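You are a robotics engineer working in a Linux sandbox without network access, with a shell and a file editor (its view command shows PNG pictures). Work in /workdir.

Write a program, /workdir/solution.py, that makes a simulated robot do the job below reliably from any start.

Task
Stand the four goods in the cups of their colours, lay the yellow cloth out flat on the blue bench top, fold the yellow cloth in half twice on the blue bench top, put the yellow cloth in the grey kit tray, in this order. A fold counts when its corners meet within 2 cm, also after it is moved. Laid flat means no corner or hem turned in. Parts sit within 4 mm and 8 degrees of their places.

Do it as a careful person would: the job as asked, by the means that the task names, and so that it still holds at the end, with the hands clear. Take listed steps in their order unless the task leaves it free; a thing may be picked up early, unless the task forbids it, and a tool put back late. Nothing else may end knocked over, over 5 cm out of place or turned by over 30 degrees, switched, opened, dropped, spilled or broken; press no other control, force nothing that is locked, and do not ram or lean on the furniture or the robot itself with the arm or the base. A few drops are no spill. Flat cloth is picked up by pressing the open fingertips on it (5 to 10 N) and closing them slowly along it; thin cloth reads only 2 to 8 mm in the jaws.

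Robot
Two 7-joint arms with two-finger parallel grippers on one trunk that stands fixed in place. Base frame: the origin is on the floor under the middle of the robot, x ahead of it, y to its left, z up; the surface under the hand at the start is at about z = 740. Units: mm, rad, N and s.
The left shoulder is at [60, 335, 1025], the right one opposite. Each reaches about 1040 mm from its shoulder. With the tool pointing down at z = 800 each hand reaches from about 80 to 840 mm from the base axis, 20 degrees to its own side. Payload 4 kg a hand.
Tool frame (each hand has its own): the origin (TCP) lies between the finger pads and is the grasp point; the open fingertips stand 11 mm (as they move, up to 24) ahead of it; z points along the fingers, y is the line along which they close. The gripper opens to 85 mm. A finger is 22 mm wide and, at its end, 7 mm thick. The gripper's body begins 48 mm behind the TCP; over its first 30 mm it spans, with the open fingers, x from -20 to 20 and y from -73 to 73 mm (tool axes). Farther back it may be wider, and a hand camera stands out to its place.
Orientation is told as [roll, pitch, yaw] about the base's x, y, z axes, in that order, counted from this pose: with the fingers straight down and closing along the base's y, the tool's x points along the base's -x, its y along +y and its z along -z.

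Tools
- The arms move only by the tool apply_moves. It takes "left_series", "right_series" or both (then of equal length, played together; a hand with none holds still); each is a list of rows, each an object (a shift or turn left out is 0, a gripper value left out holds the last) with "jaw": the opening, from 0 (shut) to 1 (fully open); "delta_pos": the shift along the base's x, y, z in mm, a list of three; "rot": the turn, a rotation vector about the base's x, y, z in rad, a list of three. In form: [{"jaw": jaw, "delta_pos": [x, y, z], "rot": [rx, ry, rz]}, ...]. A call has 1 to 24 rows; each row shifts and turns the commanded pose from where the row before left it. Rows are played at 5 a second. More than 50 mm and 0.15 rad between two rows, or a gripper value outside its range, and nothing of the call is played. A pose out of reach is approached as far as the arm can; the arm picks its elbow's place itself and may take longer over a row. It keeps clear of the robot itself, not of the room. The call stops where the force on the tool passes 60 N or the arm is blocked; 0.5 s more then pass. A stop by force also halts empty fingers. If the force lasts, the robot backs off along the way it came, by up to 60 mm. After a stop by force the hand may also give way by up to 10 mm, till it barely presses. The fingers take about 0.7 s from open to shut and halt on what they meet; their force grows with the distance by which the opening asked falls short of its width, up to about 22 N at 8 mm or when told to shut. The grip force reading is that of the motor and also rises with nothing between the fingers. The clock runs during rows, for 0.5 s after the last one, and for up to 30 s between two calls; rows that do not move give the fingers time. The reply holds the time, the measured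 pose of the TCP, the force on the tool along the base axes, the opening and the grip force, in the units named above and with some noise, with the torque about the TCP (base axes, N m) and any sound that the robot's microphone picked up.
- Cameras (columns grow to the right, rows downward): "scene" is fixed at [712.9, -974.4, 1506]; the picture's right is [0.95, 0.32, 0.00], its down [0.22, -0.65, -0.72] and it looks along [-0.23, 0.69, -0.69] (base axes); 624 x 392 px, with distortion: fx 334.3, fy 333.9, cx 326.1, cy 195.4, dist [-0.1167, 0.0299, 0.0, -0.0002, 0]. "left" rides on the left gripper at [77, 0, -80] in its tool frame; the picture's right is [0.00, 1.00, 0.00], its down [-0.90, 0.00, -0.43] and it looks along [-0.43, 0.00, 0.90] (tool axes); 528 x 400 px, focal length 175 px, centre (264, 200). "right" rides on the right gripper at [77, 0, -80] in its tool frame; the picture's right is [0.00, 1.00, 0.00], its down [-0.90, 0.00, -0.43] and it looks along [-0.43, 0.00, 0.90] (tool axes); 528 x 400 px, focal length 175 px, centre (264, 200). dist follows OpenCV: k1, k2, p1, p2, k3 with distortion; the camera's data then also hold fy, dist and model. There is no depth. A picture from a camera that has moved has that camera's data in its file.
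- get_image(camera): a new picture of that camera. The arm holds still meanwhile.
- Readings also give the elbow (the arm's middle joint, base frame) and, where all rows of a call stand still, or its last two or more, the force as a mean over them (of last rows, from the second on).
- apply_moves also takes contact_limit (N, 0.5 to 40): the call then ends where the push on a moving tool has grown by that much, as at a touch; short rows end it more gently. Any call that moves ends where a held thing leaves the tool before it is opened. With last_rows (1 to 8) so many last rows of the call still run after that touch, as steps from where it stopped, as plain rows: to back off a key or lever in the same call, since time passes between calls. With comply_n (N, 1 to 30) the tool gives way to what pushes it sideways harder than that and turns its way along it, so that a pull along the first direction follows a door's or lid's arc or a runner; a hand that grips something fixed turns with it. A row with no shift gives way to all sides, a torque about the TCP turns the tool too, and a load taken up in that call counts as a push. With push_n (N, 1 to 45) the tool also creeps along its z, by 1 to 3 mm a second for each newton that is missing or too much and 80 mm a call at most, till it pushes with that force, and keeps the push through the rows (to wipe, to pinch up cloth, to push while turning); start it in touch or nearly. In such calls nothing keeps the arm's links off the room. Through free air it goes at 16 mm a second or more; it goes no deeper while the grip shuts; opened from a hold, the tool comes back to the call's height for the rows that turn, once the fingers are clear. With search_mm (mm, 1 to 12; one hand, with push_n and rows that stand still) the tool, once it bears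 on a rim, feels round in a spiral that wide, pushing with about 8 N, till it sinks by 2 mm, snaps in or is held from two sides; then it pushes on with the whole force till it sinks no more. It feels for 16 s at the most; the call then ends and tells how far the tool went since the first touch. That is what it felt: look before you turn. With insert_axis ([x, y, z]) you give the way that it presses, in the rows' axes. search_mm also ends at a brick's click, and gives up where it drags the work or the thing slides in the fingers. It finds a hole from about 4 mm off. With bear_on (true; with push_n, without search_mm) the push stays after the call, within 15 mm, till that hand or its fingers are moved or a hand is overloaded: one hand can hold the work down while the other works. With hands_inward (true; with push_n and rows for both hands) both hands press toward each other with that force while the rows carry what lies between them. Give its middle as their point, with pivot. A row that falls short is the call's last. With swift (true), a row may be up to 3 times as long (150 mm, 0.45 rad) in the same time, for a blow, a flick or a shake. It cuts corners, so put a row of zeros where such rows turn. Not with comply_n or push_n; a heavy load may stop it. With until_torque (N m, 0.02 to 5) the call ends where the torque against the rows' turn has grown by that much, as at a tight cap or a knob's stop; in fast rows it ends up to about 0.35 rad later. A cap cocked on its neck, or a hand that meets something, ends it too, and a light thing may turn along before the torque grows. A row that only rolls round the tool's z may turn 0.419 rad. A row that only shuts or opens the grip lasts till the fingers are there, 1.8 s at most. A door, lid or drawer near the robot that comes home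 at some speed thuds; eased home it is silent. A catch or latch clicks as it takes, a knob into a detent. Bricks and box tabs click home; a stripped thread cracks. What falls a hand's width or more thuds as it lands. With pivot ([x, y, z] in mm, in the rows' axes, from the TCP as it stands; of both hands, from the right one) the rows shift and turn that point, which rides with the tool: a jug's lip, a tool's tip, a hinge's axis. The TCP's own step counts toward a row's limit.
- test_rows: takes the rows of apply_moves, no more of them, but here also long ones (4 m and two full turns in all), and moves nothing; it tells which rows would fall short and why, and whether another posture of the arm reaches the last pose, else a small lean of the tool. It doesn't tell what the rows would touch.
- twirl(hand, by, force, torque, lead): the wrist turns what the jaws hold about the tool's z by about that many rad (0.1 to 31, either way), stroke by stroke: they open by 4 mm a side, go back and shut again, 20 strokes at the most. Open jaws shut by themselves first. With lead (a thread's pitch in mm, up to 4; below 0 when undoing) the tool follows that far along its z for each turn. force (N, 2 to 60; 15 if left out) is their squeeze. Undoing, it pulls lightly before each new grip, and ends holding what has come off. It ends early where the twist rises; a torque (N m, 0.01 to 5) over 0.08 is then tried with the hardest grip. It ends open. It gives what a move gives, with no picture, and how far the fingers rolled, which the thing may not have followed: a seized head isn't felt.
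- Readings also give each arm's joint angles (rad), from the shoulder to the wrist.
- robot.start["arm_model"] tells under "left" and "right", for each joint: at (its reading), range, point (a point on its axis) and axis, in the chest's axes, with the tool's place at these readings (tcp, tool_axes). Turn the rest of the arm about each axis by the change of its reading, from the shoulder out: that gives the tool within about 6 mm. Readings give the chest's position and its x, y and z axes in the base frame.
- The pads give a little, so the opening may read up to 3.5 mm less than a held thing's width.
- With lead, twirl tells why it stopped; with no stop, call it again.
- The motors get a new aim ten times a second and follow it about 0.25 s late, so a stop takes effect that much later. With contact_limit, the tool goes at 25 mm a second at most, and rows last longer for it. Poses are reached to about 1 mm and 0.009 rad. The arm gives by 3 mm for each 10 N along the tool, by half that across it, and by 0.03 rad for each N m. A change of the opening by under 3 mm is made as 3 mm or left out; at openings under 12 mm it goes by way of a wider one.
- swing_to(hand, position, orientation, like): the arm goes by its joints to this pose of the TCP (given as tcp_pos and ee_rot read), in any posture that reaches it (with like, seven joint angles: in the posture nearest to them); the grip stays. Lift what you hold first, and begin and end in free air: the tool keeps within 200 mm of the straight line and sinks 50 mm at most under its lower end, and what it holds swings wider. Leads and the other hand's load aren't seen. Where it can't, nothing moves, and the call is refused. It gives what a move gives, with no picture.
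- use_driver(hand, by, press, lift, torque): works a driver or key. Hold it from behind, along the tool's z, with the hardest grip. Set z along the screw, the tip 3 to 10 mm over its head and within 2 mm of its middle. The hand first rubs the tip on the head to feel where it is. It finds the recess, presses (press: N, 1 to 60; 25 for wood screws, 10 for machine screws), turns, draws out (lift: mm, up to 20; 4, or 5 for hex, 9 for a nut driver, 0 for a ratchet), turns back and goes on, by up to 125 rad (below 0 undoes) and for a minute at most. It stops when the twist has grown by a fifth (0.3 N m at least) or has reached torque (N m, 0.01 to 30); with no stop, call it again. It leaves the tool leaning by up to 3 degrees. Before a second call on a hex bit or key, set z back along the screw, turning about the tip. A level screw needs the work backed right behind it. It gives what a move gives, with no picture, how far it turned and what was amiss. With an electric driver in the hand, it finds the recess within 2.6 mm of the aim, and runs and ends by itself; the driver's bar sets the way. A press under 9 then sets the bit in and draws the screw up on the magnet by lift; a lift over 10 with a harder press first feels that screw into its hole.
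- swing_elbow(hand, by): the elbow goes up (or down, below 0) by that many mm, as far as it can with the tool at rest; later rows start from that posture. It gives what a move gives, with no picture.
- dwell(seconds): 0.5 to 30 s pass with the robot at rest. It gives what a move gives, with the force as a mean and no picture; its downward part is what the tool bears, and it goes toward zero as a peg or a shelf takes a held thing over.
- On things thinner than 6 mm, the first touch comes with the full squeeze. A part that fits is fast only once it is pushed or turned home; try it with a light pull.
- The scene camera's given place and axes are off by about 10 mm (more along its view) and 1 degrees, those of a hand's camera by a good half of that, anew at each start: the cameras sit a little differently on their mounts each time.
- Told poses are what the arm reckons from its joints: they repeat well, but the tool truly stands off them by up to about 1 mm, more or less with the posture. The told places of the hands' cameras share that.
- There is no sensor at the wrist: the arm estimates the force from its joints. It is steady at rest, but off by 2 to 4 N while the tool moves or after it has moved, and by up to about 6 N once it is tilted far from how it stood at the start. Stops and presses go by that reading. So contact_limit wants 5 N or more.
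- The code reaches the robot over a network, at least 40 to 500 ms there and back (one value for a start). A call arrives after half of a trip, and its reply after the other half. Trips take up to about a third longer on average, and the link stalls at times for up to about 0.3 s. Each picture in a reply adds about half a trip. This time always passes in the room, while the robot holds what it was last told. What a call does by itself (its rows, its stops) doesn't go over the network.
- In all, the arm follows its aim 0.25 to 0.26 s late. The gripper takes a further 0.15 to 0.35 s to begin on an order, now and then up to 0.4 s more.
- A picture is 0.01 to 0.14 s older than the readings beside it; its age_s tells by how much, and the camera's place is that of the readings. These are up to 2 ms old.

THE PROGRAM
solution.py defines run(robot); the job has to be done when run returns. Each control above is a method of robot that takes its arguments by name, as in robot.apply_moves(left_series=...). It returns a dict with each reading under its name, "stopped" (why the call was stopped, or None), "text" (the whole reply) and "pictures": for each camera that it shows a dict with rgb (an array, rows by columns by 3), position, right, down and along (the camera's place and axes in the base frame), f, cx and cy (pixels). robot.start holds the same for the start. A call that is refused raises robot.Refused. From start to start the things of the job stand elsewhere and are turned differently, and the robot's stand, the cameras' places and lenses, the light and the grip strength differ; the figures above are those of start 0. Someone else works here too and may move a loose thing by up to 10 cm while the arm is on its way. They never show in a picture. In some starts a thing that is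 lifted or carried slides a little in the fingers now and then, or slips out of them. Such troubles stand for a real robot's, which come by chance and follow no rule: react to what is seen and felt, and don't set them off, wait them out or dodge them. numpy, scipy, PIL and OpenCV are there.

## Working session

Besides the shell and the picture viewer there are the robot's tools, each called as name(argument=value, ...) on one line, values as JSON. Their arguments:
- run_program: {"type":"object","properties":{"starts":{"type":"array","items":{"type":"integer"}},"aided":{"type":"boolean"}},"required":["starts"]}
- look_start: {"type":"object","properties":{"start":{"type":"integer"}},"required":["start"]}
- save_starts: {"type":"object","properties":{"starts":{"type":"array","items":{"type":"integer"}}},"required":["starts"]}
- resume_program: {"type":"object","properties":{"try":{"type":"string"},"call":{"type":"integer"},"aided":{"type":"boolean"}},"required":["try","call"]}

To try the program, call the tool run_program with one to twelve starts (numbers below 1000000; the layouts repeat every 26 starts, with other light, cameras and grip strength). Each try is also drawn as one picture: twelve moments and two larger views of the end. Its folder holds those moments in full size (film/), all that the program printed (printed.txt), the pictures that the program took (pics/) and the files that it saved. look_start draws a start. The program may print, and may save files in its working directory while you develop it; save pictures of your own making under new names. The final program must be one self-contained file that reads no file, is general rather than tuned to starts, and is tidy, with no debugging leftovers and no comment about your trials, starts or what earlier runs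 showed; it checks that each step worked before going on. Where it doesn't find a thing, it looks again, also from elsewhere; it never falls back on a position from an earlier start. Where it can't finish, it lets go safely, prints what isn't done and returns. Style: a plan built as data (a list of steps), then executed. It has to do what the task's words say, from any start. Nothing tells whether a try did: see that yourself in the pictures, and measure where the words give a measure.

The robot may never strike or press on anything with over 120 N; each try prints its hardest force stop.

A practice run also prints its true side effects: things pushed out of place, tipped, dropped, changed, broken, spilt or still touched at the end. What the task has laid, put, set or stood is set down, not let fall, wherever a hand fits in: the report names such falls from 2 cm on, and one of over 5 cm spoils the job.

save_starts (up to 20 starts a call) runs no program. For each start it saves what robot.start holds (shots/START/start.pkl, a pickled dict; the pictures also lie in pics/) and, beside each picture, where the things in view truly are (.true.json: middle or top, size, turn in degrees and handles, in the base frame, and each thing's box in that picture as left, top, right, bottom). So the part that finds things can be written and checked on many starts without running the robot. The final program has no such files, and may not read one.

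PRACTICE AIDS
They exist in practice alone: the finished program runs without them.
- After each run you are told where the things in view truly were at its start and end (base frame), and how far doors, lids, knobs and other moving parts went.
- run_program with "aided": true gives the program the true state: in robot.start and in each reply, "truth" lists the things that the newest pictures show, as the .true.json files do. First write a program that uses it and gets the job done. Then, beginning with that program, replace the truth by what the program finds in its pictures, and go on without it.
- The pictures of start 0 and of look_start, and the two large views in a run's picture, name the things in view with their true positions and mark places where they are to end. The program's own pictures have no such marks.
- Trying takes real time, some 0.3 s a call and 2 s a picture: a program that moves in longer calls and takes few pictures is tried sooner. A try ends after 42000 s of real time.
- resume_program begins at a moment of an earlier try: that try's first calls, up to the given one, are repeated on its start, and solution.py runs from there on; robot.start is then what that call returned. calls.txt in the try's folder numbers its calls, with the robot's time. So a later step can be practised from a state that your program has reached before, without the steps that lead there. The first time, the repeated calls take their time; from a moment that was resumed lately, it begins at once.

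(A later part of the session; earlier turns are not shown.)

```bash
cd /workdir && cat dev/folds.py | head -60; python dev/folds.py 027 | cut -c1-220; cat dev/t_stage.py | head -50
```

```text
# usage: folds.py NNN : signed corner offsets after each fold, in lay coordinates (back from the lay's end, toward the left hand)
import sys,re,glob; sys.path.insert(0,'/workdir/dev'); from lib import *
from story import events
for d in sorted(glob.glob(f'/workdir/runs/{sys.argv[1]}_start*')):
    run=os.path.basename(d); E=events(run); txt=open(d+'/dbg.txt').read()
    holds=re.findall(r"## hold \d+ (\{.*?\}) span (\S+) lay \[(.*?)\] \[(.*?)\] (\d+) fold",txt); n=0
    for i,e in enumerate(E):
        if e['label']!='folded' or 'grips' not in e: continue
        before=E[i-1]['c']; c=e['c']; g=e['grips']; L,R=np.array(g['left'][:2]),np.array(g['right'][:2]); line=unit(L-R); mid=(L+R)/2
        dd=e['d']; h=[h for h in holds if eval(h[0],{'np':np})==g][0]; end=np.array(h[2].split(),float)
        l2=across(dd); l2=l2*np.sign(l2@line) ; sgn=np.sign(cross(l2,dd)); d0=across(line)*sgn
        s=''
        for k in np.lexsort([(before[:,:2]-mid)@d0>0,(before[:,:2]-mid)@line<0]):
            b=before[k,:2]-mid; a=c[k,:2]-end
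            s+=' %s%s(%3.0f)%4.0f,%4.0f,z%-2.0f'%('L' if b@line>0 else 'R','bot' if b@d0>0 else 'top',abs(b@d0),-a@dd,a@l2,c[k,2]-740)
        print(run[9:],'F%d'%(1 if e['o'].spread>0.4 else 2),e['jaws'],s)
64 F1 [3.0, 4.8]  Ltop(157) 132, 160,z6  Lbot(159) 131, 164,z7  Rtop(161) 145,-154,z6  Rbot(154) 138,-153,z1 
64 F2 [4.4, 6.3]  Rtop(157) 101, -59,z21 Rtop(154) 111, -58,z17 Rbot(161)  94, -89,z2  Rbot(160) 104, -80,z7 
64 F1 [3.0, 4.8]  Ltop(153) 137, 148,z14 Lbot(155) 136, 148,z6  Rtop(159) 137,-159,z7  Rbot(153) 109,-161,z2 
64 F2 [7.0, 4.8]  Rtop(149) 104, -76,z19 Rtop(150) 108, -77,z11 Rbot(158) 106, -85,z1  Rbot(160) 111, -53,z1 
65 F1 [3.4, 3.0]  Ltop(159) 143, 159,z2  Lbot(157) 140, 157,z1  Rtop(154) 142,-155,z18 Rbot(132) 115,-153,z13
65 F2 [4.9, 6.8]  Rtop(152) 106, -66,z2  Rtop(154)  97, -78,z3  Rbot(158) 109, -35,z1  Rbot(160) 100, -70,z1 
66 F1 [3.2, 3.2]  Ltop(159) 139, 159,z10 Lbot(157) 138, 161,z1  Rtop(160) 142,-155,z7  Rbot(154) 136,-157,z6 
66 F2 [7.7, 9.6]  Rtop(154) 149, -36,z1  Rtop(152) 118, -72,z6  Rbot(162) 108, -75,z1  Rbot(164) 111, -16,z3 
66 F1 [2.9, 2.9]  Ltop(155) 131, 146,z12 Lbot(153) 131, 153,z1  Rtop(157) 121,-163,z12 Rbot(158) 118,-162,z1 
66 F2 [8.0, 4.5]  Rtop(147) 106, -68,z19 Rtop(155) 122, -61,z5  Rbot(162) 110, -75,z1  Rbot(161) 121, -62,z4 
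67 F1 [2.6, 2.9]  Ltop(157) 128, 155,z9  Lbot(153) 127, 162,z2  Rtop(158) 133,-157,z4  Rbot(155) 118,-141,z1 
67 F2 [6.4, 8.3]  Rtop(149) 102, -89,z14 Rtop(156) 122, -83,z3  Rbot(164) 116, -73,z1  Rbot(147) 109, -58,z7 
67 F1 [2.9, 2.9]  Ltop(154) 140, 154,z20 Lbot(154) 125, 143,z11 Rtop(152) 132,-156,z11 Rbot(158) 126,-167,z4 
67 F2 [3.8, 3.8]  Rtop(155) 115, -76,z12 Rtop(143) 112, -70,z11 Rbot(155) 105, -83,z1  Rbot(166) 136, -66,z1 
69 F1 [3.9, 2.7]  Ltop(159) 143, 153,z11 Lbot(149) 143, 152,z1  Rtop(151) 132,-159,z5  Rbot(158) 130,-166,z1 
69 F2 [3.9, 5.5]  Rtop(153) 115, -75,z3  Rtop(154) 101, -92,z9  Rbot(164) 122, -83,z1  Rbot(157)  96, -79,z1 
70 F1 [2.9, 2.9]  Ltop(156) 142, 154,z4  Lbot(159) 140, 153,z1  Rtop(157) 135,-158,z13 Rbot(155) 132,-162,z1 
70 F2 [3.5, 7.9]  Ltop(153) 112,  74,z7  Ltop(151) 133,  46,z2  Lbot(160) 114,  61,z1  Lbot(164) 132,  49,z1 
71 F1 [2.4, 2.7]  Ltop(158) 136, 158,z14 Lbot(153) 132, 157,z1  Rtop(156) 137,-154,z8  Rbot(158) 132,-160,z3 
71 F2 [3.9, 3.9]  Rtop(154) 113, -81,z26 Rtop(153) 113, -79,z10 Rbot(158) 113, -79,z1  Rbot(164) 132, -67,z1 
72 F1 [2.9, 2.9]  Ltop(160) 136, 160,z4  Lbot(157) 132, 157,z1  Rtop(154) 134,-154,z8  Rbot(155) 132,-157,z1 
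72 F2 [3.6, 9.2]  Rtop(151) 115, -75,z6  Rtop(154)  98, -92,z5  Rbot(162) 124, -58,z1  Rbot(160) 105, -75,z4 
72 F1 [2.9, 2.3]  Ltop(154) 141, 156,z12 Lbot(156) 139, 161,z1  Rtop(157) 145,-160,z4  Rbot(152) 137,-155,z1 
72 F2 [4.4, 4.8]  Rtop(157) 127, -76,z5  Rtop(151) 113, -85,z13 Rbot(160) 124, -69,z4  Rbot(165) 120, -78,z1 
73 F1 [2.8, 2.8]  Ltop(158) 141, 156,z6  Lbot(156) 140, 159,z1  Rtop(158) 141,-162,z6  Rbot(154) 138,-160,z1 
73 F2 [6.0, 9.6]  Rtop(155) 145, -53,z9  Rtop(152) 109, -81,z1  Rbot(163) 141, -46,z1  Rbot(165) 121, -71,z1 
73 F1 [3.6, 2.8]  Ltop(157) 140, 155,z6  Lbot(151) 138, 158,z5  Rtop(158) 146,-158,z5  Rbot(155) 140,-160,z1 
73 F2 [4.4, 4.4]  Rtop(152) 109, -90,z10 Rtop(155) 127, -76,z10 Rbot(162) 116, -84,z1  Rbot(164) 123, -79,z3 
74 F1 [2.6, 3.2]  Ltop(154) 140, 145,z12 Lbot(154) 137, 159,z4  Rtop(156) 133,-162,z10 Rbot(157) 133,-159,z3 
74 F2 [6.4, 9.0]  Rtop(144) 109, -70,z17 Rtop(158) 130, -57,z6  Rbot(164)  90, -68,z5  Rbot(161) 125, -50,z1 
74 F1 [2.9, 2.9]  Ltop(157) 140, 157,z2  Lbot(154) 138, 156,z1  Rtop(149) 139,-153,z3  Rbot(154) 135,-160,z1 
74 F2 [3.5, 5.1]  Rtop(151) 104, -83,z8  Rtop(150) 107, -82,z7  Rbot(159) 120, -71,z8  Rbot(166) 135, -63,z9 
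75 F1 [2.9, 2.1]  Ltop(156) 139, 159,z6  Lbot(154) 134, 155,z1  Rtop(154) 139,-153,z8  Rbot(155) 137,-159,z1 
75 F2 [4.8, 4.4]  Ltop(154) 109,  76,z10 Ltop(150) 107,  74,z3  Lbot(157)  79,  96,z1  Lbot(163) 119,  75,z1 
75 F1 [2.9, 2.9]  Ltop(156) 140, 155,z7  Lbot(155) 136, 152,z1  Rtop(152) 138,-152,z11 Rbot(160) 134,-163,z1 
75 F2 [4.8, 7.6]  Ltop(154) 104,  72,z11 Ltop(151) 102,  67,z4  Lbot(153)  79,  88,z1  Lbot(164) 112,  84,z2 
import sys,re,glob; sys.path.insert(0,'/workdir/dev'); from lib import *
from story import events
C=lambda e:np.array(thing(e[1].get('truth'),'cloth','own_corners')['own_corners'])
for which in (1,2):
  for d in sorted(glob.glob(f'/workdir/runs/{sys.argv[1]}_start*')):
    run=os.path.basename(d); E=events(run); L=pickle.load(open(d+'/log.pkl','rb'))
    for i,e in enumerate(E):
        if e['label']!='folded' or 'grips' not in e or (e['o'].spread<0.4)!=(which==2): continue
        before=E[i-1]['c']; g=e['grips']; Lp,Rp=np.array(g['left'][:2]),np.array(g['right'][:2]); line=unit(Lp-Rp); y=across(line); y=y*np.sign(y[0])
        n=[k for k in range(E[i-1]['v'].i,e['v'].i) if 'push_n' in L[k][2]][0]
        rel=[k for k in range(n+1,e['v'].i) if L[k][1].get('left_gripper_width',0)>30][0]
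        c1=C(L[n]); c2=C(L[rel-1]); c3=e['c']
        for h in HANDS if which==1 else HANDS[:1]:
            p=np.array(L[n][1][h+'_tcp_pos'][:2]); 
            if which==1:
                ks=np.argsort(np.linalg.norm(before[:,:2]-p,axis=1))[:2]; ks=ks[np.argsort(before[ks,:2]@y)]
                sg=np.sign((c3[ks[0],:2]-c3[ks[1],:2])@e['d'])
                print(run[9:],h[0],'drawn in near %3.0f far %3.0f'%((c1[ks[0],:2]-before[ks[0],:2])@y,-(c1[ks[1],:2]-before[ks[1],:2])@y),'| far longer: pinched %3.0f'%((c1[ks,:2]-p).sum(0)@y),
                  'laid %3.0f released %3.0f'%tuple((c[ks[0],:2]-c[ks[1],:2])@e['d'] for c in (c2,c3)),'| side: laid %3.0f released %3.0f'%tuple((c[ks[0],:2]-c[ks[1],:2])@across(e['d']) for c in (c2,c3)),'far is', 'top' if e['d'][1]>0 else 'bottom')
            else:
                h=min(HANDS,key=lambda h:norm(np.array(g[h][:2])-before[:,:2].mean(0))); p=np.array(L[n][1][h+'_tcp_pos'][:2])
                ks=np.argsort(before[:,:2]@y); 
                print(run[9:],h[0],'before',np.abs((before[ks,:2]-p)@y).round(),'pinched',np.abs((c1[ks,:2]-p)@y).round(),'laid',((np.array(L[rel-1][1][h+'_tcp_pos'][:2])-c2[ks,:2])@e['d']).round(),'released',((np.array(L[rel-1][1][h+'_tcp_pos'][:2])-c3[ks,:2])@e['d']).round(),'z0',before[ks,2]-740,e['jaws'])
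```

```bash
cd /workdir && python dev/story.py 026 | grep -o "start[0-9]* \|F\[[0-9,]*\]\|S\[[0-9]*\]" | tr '\n' ' '; echo; python dev/folds.py 026 | grep F2 | cut -c1-200; python dev/t_stage.py 027 | grep before | cut -c1-220; diff src_ctx8a/76_fold.py src/76_fold.py
```

```text
start52  F[19,28] F[25] S[28] start53  start54  F[6,19] F[31] S[34] start55  F[5,16] F[19] S[11] start56  F[7,18] F[36] S[35] start57  F[6,20] F[29] S[25] start58  start59  start60  F[12,16] F[36] S[39] start61  F[6,7] F[25] S[30] start62  F[8,12] F[32] S[21] start63  F[6,10] F[26] S[38] 
52 F2 [4.7, 4.3]  Ltop(163) 115,  56,z19 Ltop(153) 108,  69,z13 Lbot(151) 102,  76,z11 Lbot(164) 105,  56,z1 
54 F2 [6.8, 4.8]  Rtop(162) 123, -55,z1  Rtop(153) 107, -77,z3  Rbot(155) 105, -73,z2  Rbot(158)  99, -75,z1 
55 F2 [4.4, 4.8]  Rtop(156) 112, -67,z6  Rtop(159) 113, -69,z8  Rbot(159) 112, -59,z4  Rbot(157) 100, -74,z1 
56 F2 [4.0, 4.8]  Rtop(154) 110, -75,z11 Rtop(161) 122, -47,z10 Rbot(153) 107, -63,z8  Rbot(157)  96, -72,z5 
57 F2 [4.5, 8.0]  Rtop(163) 130, -45,z7  Rtop(152) 119, -71,z1  Rbot(160) 112, -60,z2  Rbot(154) 126, -45,z1 
60 F2 [3.6, 5.9]  Rtop(156) 113, -70,z4  Rtop(156) 120, -51,z2  Rbot(159) 119, -57,z1  Rbot(152)  84, -55,z1 
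61 F2 [4.8, 3.2]  Ltop(159) 111,  76,z10 Ltop(160) 117,  70,z8  Lbot(157) 120,  68,z4  Lbot(150)  96,  74,z9 
62 F2 [8.4, 8.0]  Rtop(158) 126, -70,z1  Rtop(156) 112, -80,z6  Rbot(157) 102, -67,z2  Rbot(158)  94, -75,z1 
63 F2 [5.2, 6.0]  Rtop(155) 107, -85,z9  Rtop(160) 121, -81,z2  Rbot(157)  95, -86,z1  Rbot(153) 110, -72,z3 
64 r before [161. 161. 153. 157.] pinched [121. 122. 119. 129.] laid [ 99. 110. 117. 105.] released [ 91. 101. 108.  98.] z0 [6. 1. 6. 7.] [4.4, 6.3]
64 r before [164. 161. 146. 146.] pinched [139. 126. 114. 117.] laid [118. 114. 112. 115.] released [109. 104. 102. 106.] z0 [ 2.  7. 14.  6.] [7.0, 4.8]
65 r before [162. 160. 150. 152.] pinched [117. 123. 117. 107.] laid [111. 119. 117. 108.] released [100. 109. 106.  97.] z0 [18. 13.  1.  2.] [4.9, 6.8]
66 r before [165. 163. 150. 153.] pinched [124. 121. 112. 119.] laid [111. 109. 122. 152.] released [111. 108. 118. 149.] z0 [ 6.  7. 10.  1.] [7.7, 9.6]
66 r before [163. 162. 146. 153.] pinched [117. 119. 105. 116.] laid [113. 124. 110. 126.] released [109. 120. 105. 121.] z0 [12.  1. 12.  1.] [8.0, 4.5]
67 r before [166. 150. 146. 153.] pinched [133. 119. 119. 132.] laid [124. 118. 117. 132.] released [115. 108. 101. 121.] z0 [4. 1. 9. 2.] [6.4, 8.3]
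67 r before [169. 157. 141. 153.] pinched [140. 126. 117. 117.] laid [138. 108. 113. 117.] released [133. 102. 109. 112.] z0 [ 4. 11. 11. 20.] [3.8, 3.8]
69 r before [167. 160. 151. 152.] pinched [131. 118. 113.  99.] laid [124.  94. 116. 102.] released [120.  94. 112.  98.] z0 [ 1.  5.  1. 11.] [3.9, 5.5]
70 l before [164. 161. 151. 152.] pinched [144. 130. 125. 116.] laid [135. 117. 136. 112.] released [129. 111. 130. 109.] z0 [ 1. 13.  1.  4.] [3.5, 7.9]
71 r before [167. 161. 150. 151.] pinched [137. 127. 118. 118.] laid [133. 114. 114. 114.] released [129. 110. 110. 110.] z0 [ 3.  8.  1. 14.] [3.9, 3.9]
72 r before [166. 164. 148. 150.] pinched [129. 121. 118. 107.] laid [128. 110. 119. 102.] released [123. 104. 114.  97.] z0 [1. 8. 1. 4.] [3.6, 9.2]
72 r before [165. 160. 151. 156.] pinched [131. 130. 117. 129.] laid [121. 126. 114. 129.] released [118. 122. 111. 125.] z0 [ 4.  1. 12.  1.] [4.4, 4.8]
73 r before [167. 164. 151. 154.] pinched [136. 136. 123. 129.] laid [126. 146. 123. 152.] released [120. 140. 108. 144.] z0 [6. 1. 6. 1.] [6.0, 9.6]
73 r before [166. 164. 150. 152.] pinched [126. 121. 117. 129.] laid [127. 120. 115. 133.] released [121. 114. 107. 125.] z0 [1. 5. 6. 5.] [4.4, 4.4]
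74 r before [165. 162. 143. 156.] pinched [119. 130. 107. 124.] laid [ 95. 129. 119. 136.] released [ 91. 126. 110. 131.] z0 [10.  3. 12.  4.] [6.4, 9.0]
74 r before [168. 161. 149. 149.] pinched [141. 129. 119. 118.] laid [145. 128. 120. 117.] released [135. 120. 107. 104.] z0 [1. 3. 1. 2.] [3.5, 5.1]
75 l before [164. 158. 150. 154.] pinched [127. 117. 115. 117.] laid [125.  85. 112. 114.] released [117.  77. 105. 107.] z0 [1. 8. 1. 6.] [4.8, 4.4]
75 l before [165. 154. 151. 153.] pinched [132. 115. 118. 116.] laid [121.  88. 111. 113.] released [111.  78. 101. 103.] z0 [ 1. 11.  1.  7.] [4.8, 7.6]
3,17c3,6
< def side_middle(outline, k):
<     """Where the outline crosses the line between the middles of its frame's side k and the opposite one,
<     and the inward direction there."""
<     middles = (outline.frame + np.roll(outline.frame, -1, 0)) / 2
<     inward = unit(middles[(k + 2) % 4] - middles[k])
<     offsets = outline.points - middles[k]
<     close = (np.abs(cross(offsets, inward)) < 30) & (offsets @ inward < 60)
<     return middles[k] + inward * (np.median(offsets[close] @ inward) if close.any() else 0.0), inward
< 
< 
< def plan_fold(job, k, inset, opening, splay, lays_for):
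<     """The lift by the middles of side k and the opposite one, or None if the arms cannot make it."""
<     grips = [Grip(point + inset * inward, heading(inward), opening)
<              for point, inward in (side_middle(job.cloth, side % 4) for side in (k, k + 2))]
<     hold, lay, comfort = best_hold(job, grips, lays_for, splay)
---
> def plan_fold(job, k, inset, opening, splay, lays_for, allowance=0.0):
>     """The lift by the middles of side k and the opposite one, or None if the arms cannot make it. The half that comes
>     to lie below has the longer way round the bend at the fingers, and gets the allowance for it."""
>     hold, lay, comfort = best_hold(job, side_grips(job.cloth, k, 0.5, inset, opening), lays_for, splay)
18a8,9
>     shift = -allowance / 2 * along(heading(lay.direction) + hold.heading - lay.heading)
>     hold = Hold({hand: grip._replace(xy=grip.xy + shift) for hand, grip in hold.grips.items()}, splay)
29c20
<     return plan_fold(job, int(abs(sides[0, 1]) > abs(sides[1, 1])), 12.0, min(VAR["w1"] + 8 * job.missed_folds, 82.0), 0.0,
---
>     return plan_fold(job, int(abs(sides[0, 1]) > abs(sides[1, 1])), 12.0, min(VAR["w1"] + 20 * job.missed_folds, 78.0), 0.0,
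38,39c29,30
<     return plan_fold(job, int(np.argmax(job.cloth.sides[:2])), 17.0, 82.0, 0.15,
<                      lambda hold: plan_lays(job, [np.pi / 2], hold.span, CLOTH / 2, [250, 220], [1], by_the_tray))
---
>     return plan_fold(job, int(np.argmax(job.cloth.sides[:2])), 17.0, VAR["w2"], 0.15,
>                      lambda hold: plan_lays(job, [np.pi / 2], hold.span, CLOTH / 2, [250, 220], [1], by_the_tray), VAR["allow"])
95c86
<     edge, inward = min((side_middle(job.cloth, k) for k in range(4)), key=lambda side: side[1] @ job.crease)
---
>     edge, inward = min((job.cloth.side_point(k) for k in range(4)), key=lambda side: side[1] @ job.crease)
```

```bash
cd /workdir && cat dev/show.py; cat dev/story.py; grep -n "folded\|hold .*fold\|pinched\|var" runs/027_start72/dbg.txt | cut -c1-200
```

```text
# usage: show.py run cols scale i1 i2 ...  (call numbers of get_image)
import sys; sys.path.insert(0,'/workdir/dev'); from lib import *
ims=[]
cols,sc=int(sys.argv[1]),float(sys.argv[2])
for a in sys.argv[3:]:
    if '_' in a: L,cams,V=load(a); run=a; continue
    for v in V:
        if v.i==int(a):
            im=bgr(v); cv2.putText(im,f'{run} #{v.i} {v.hand}',(4,14),0,0.5,(255,255,255),1); ims.append(im)
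tile(ims,cols,sc=sc)
# usage: story.py NNN : one line per start with the sequence of actions and the unevenness after each
import sys,re,glob; sys.path.insert(0,'/workdir/dev'); from lib import *
def events(run):
    L,cams,V,b,t=loadc(run); txt=open(f'/workdir/runs/{run}/dbg.txt').read().split('\n'); out=[]; act=dict(kind='start'); var={}
    for l in txt:
        m=re.match(r'## (seen|folded|stowed) call (\d+)',l)
        if m:
            v=[v for v in V if v.i<=int(m[2])][-1]; o,_=trace_cloth(v); tr=thing(v.truth,'cloth','own_corners')
            out.append(dict(act,label=m[1],o=o,v=v,c=np.array(tr['own_corners']) if tr else None,t=v.state['t'])); act=dict(kind='-')
        elif l.startswith('## var'): var=eval(l[7:],{'np':np})
        elif l.startswith('## hold'):
            m=re.match(r"## hold \d+ (\{.*?\}) span (\S+) lay \[.*?\] \[(.*?)\] (\d+) (\w+) slack (\S+)",l)
            act=dict(kind=m[5],var=var,grips=eval(m[1],{'np':np}),span=float(m[2]),d=np.array(m[3].split(),float),travel=int(m[4]),slack=float(m[6]))
        elif l.startswith('## stroke'): w=np.array(eval(re.match(r'## stroke (\[.*\]) comfort',l)[1])); act=dict(kind='tow' if len(w)==2 else 'b' if len(w[0])==3 else 'g',ways=w)
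        elif l.startswith('## corner') and out: out[-1].setdefault('close',[]).append([float(x) for x in l.split()[2:]])
        elif 'pinched' in l:
            act['jaws']=eval(re.search(r'\[.*?\]',l)[0])
            if min(act['jaws'])<=0.7 or max(act['jaws'])>=18: act['kind']+='MISS'
        elif 'another try' in l: act['kind']+='!'+l.split(': ',1)[1][:22].replace(' ','_')
        elif l.startswith('## Could not') or l.startswith('## goods failed'): act['kind']+='!!'+l.split(':',1)[-1][1:26].replace(' ','_')
    return out
if __name__=='__main__':
    for d in sorted(glob.glob(f'/workdir/runs/{sys.argv[1]}_start*')):
        E=events(os.path.basename(d)); s=''
        for i,e in enumerate(E):
            if not e['o']: s+=' none'; continue
            u=unevenness(e['o']); k=e['kind']; k={'turn':'U','tip':'T','length':'L','edge':'E','tow':'w','start':'S'}.get(k,k)
            if k=='E' and e['var'].get('kind'): k+=e['var']['kind'][0]+str(int(e['var']['flap']))+':'
            if e['label']!='seen' and e['c'] is not None:
                D=np.sort([norm(a-b) for a,b in itertools.combinations(e['c'],2)]); s+=f" {e['label'][0].upper()}{k if '!' in k else ''}["+('%.0f,%.0f'%tuple(D[:2]) if e['o'].spread>0.4 else '%.0f'%D[-1])+']'; continue
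            if i+1<len(E) and E[i+1]['label']=='folded': k+='<%.0f>'%min(norm(e['c'][0]-e['c'][2]),norm(e['c'][1]-e['c'][3]))
            s+=f" {k}{e['o'].spread*100:.0f}"+('{%s}'%','.join('%.0f'%x[2] for x in e['close']) if 'close' in e else '')
        print(os.path.basename(d)[4:],'t%d-%d'%(E[0]['t'],E[-1]['t']) if E else '',s)
148:## var {'w1': 38.0, 'w2': 85.0, 'allow': 9.8}
158:    pinched [2.3] [742]
176:    pinched [4.0, 2.3] [740, 742]
190:    pinched [4.0, 2.3] [740, 742]
204:    pinched [2.9, 7.5] [741, 742]
238:## hold 149 {'left': [581.0, 188.4, -1.61, 38.0], 'right': [569.2, -100.4, 4.67, 38.0]} span 289.08 lay [496.42  90.  ] [-0.34  0.94] 270 fold slack 0.00
242:    pinched [2.9, 2.9] [741, 742]
251:## folded call 160 [[394, -88, 741], [689, 19, 741], [693, 16, 744], [397, -89, 748]] [314, 6, 314, 8, 317, 311] open 0.51 top 753.00
255:## hold 160 {'left': [497.9, 95.2, -1.21, 85.0], 'right': [542.7, -22.0, 1.94, 85.0]} span 125.42 lay [506.42 -20.  ] [-1.  0.] 250 fold slack 0.00
259:    pinched [3.6, 9.2] [743, 744]
270:## folded call 173 [[630, -78, 741], [621, -95, 746], [604, -112, 745], [611, -95, 744]] [20, 24, 18, 26, 43, 10] open 0.26 top 764.00
282:    pinched [3.2] [745]
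293:## var {'w1': 38.0, 'w2': 68.0, 'allow': 9.8}
303:    pinched [2.9] [748]
318:    pinched [3.6, 8.8] [741, 743]
332:    pinched [2.3, 2.9] [742, 741]
360:    pinched [2.9, 4.4] [741, 742]
424:## hold 271 {'left': [653.0, 175.0, -1.9, 38.0], 'right': [559.0, -96.4, 4.38, 38.0]} span 287.24 lay [496.42  90.  ] [-0.34  0.94] 270 fold slack 0.00
428:    pinched [2.9, 2.3] [741, 742]
437:## folded call 282 [[695, 14, 741], [397, -92, 741], [395, -101, 744], [691, 10, 752]] [316, 10, 316, 12, 321, 311] open 0.51 top 753.00
441:## hold 282 {'left': [501.7, 86.7, -1.22, 68.0], 'right': [544.8, -31.3, 1.92, 68.0]} span 125.62 lay [506.42 -20.  ] [-1.  0.] 250 fold slack 0.00
447:    pinched [4.4, 4.8] [743, 744]
458:## folded call 297 [[633, -96, 745], [630, -89, 744], [626, -98, 741], [619, -105, 753]] [8, 10, 16, 18, 8, 21] open 0.27 top 764.00
474:    pinched [3.2] [743]
485:## var {'w1': 38.0, 'w2': 85.0, 'allow': 9.8}
495:    pinched [3.2] [752]
508:    pinched [4.0] [742]
521:    pinched [4.0] [742]
537:    pinched [3.6] [742]
553:    pinched [4.0, 4.0] [742, 745]
571:    pinched [10.4, 3.6] [743, 743]
```

```bash
cd /workdir && python dev/show.py 3 1.0 027_start72 160 164 165 166 167 168 173 297 288 289 290 291 292; cat dev/lib.py
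```

```text
import glob,pickle,sys,time,os
os.environ.setdefault('OMP_NUM_THREADS','1'); os.environ.setdefault('OPENBLAS_NUM_THREADS','1')
exec(compile('\n\n'.join(open(f).read() for f in sorted(glob.glob('/workdir/src/*.py'))),'sol','exec'))
def debug(*a):
    if os.environ.get("D"): print("   ",*a)
VAR=dict(w1=48.0,lift=3.0)
def unevenness(o): return max((1-o.spread)/0.035,(CLOTH-o.sides.min())/12,o.corner_gaps.max()/10,o.raggedness/8)
np.set_printoptions(precision=2,suppress=True,linewidth=200)
def load(run):
    L=pickle.load(open(f'/workdir/runs/{run}/log.pkl','rb')); st=L[0][1]; cams={}; V=[]
    for h in HANDS:
        if os.path.exists(f'/workdir/runs/{run}/job.pkl'):
            cams[h]=Camera.__new__(Camera); vars(cams[h]).update(pickle.load(open(f'/workdir/runs/{run}/job.pkl','rb'))['cams'][h])
        else: cams[h]=Camera(st['pictures'][h],np.array(st[h+'_tcp_pos'])); cams[h].balance(st['pictures'][h])
    last=None
    for i,e in enumerate(L):
        r=e[1]
        if 'left_tcp_pos' in r: last=r
        for h in HANDS:
            if h in r.get('pictures',{}) and last:
                v=View(h,cams[h],r['pictures'][h],last[h+'_tcp_pos']); v.i=i; v.state=last; v.truth=r.get('truth'); V.append(v)
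    return L,cams,V
def thing(T,n,key='centre'):
    for t in T or []:
        if n in t['name'] and key in t: return t
def bgr(v): return np.clip(v.rgb[:,:,::-1]*255,0,255).astype('uint8').copy()
def tile(ims,cols,out='/workdir/view/a.png',sc=1):
    ims=[cv2.resize(i,None,fx=sc,fy=sc,interpolation=cv2.INTER_AREA if sc<1 else cv2.INTER_CUBIC) for i in ims]
    h=max(i.shape[0] for i in ims); w=max(i.shape[1] for i in ims)
    ims=[cv2.copyMakeBorder(i,0,h-i.shape[0],0,w-i.shape[1],0) for i in ims]
    while len(ims)%cols: ims.append(np.zeros_like(ims[0]))
    cv2.imwrite(out,np.vstack([np.hstack(ims[i:i+cols]) for i in range(0,len(ims),cols)]))
_cal={}
def loadc(run):
    L,cams,V=load(run); f=f'/workdir/runs/{run}/fix.pkl'
    if os.path.exists(f'/workdir/runs/{run}/job.pkl'):
        j=pickle.load(open(f'/workdir/runs/{run}/job.pkl','rb')); return L,cams,V,Bench(*j['bench']),Tray(*j['tray'])
    if not os.path.exists(f):
        k=next((i for i in range(2,len(V)-7) if [v.hand for v in V[i:i+8]]==['left','right']*4),None)
        b,t,a=calibrate(V[k:k+8],cams); pickle.dump(({h:cams[h].fix for h in cams},tuple(b),tuple(t)),open(f,'wb'))
    fx,b,t=pickle.load(open(f,'rb'))
    for h in cams: cams[h].fix=fx[h]
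    return L,cams,V,Bench(*b),Tray(*t)
def topview(v,c=None,half=230,cell=1.0,z=743,marks=True):
    t=thing(v.truth,'cloth')
    if c is None: c=np.array(t['centre'][:2])
    g=np.arange(half,-half,-cell); G=np.stack(np.meshgrid(g,g,indexing='ij'),-1)+c
    im=cv2.remap(bgr(v),v.project(at(G,z)).astype('float32'),None,cv2.INTER_CUBIC)
    if t and marks:
        for k,p in enumerate(t['own_corners']):
            q=v.on_level(v.project(np.array(p)),z); px=((c+half-q)/cell)[::-1].astype(int)
            cv2.circle(im,tuple(map(int,px)),4,(0,0,255) if p[2]<748 else (255,0,255),1); cv2.putText(im,str(k),(int(px[0])+5,int(px[1])-5),0,0.4,(0,0,0),1)
    return im
def draw_outline(im,o,c,half=230,frame=True):
    px=lambda q:tuple(int(round(x)) for x in (c+half-q)[::-1])
    for p in o.points[::2]: cv2.circle(im,px(p),0,(0,0,0),-1)
    for k in o.corners: cv2.circle(im,px(o.points[k]),6,(255,255,255),1)
    if frame:
        for k in range(4): cv2.line(im,px(o.frame[k-1]),px(o.frame[k]),(0,255,0),1)
def draw_grips(im,grips,c,half=230):
    for h,g in grips.items():
        a=along(g.yaw); n=across(a)
        for s in (-1,1):
            q=np.array([g.xy+a*u+n*s*(g.opening/2+w) for u,w in ((-11,0),(11,0),(11,7),(-11,7))])
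            cv2.polylines(im,[np.round((c+half-q)[:,::-1]).astype(np.int32)],True,(0,0,255) if h=='right' else (255,0,0),2)
```

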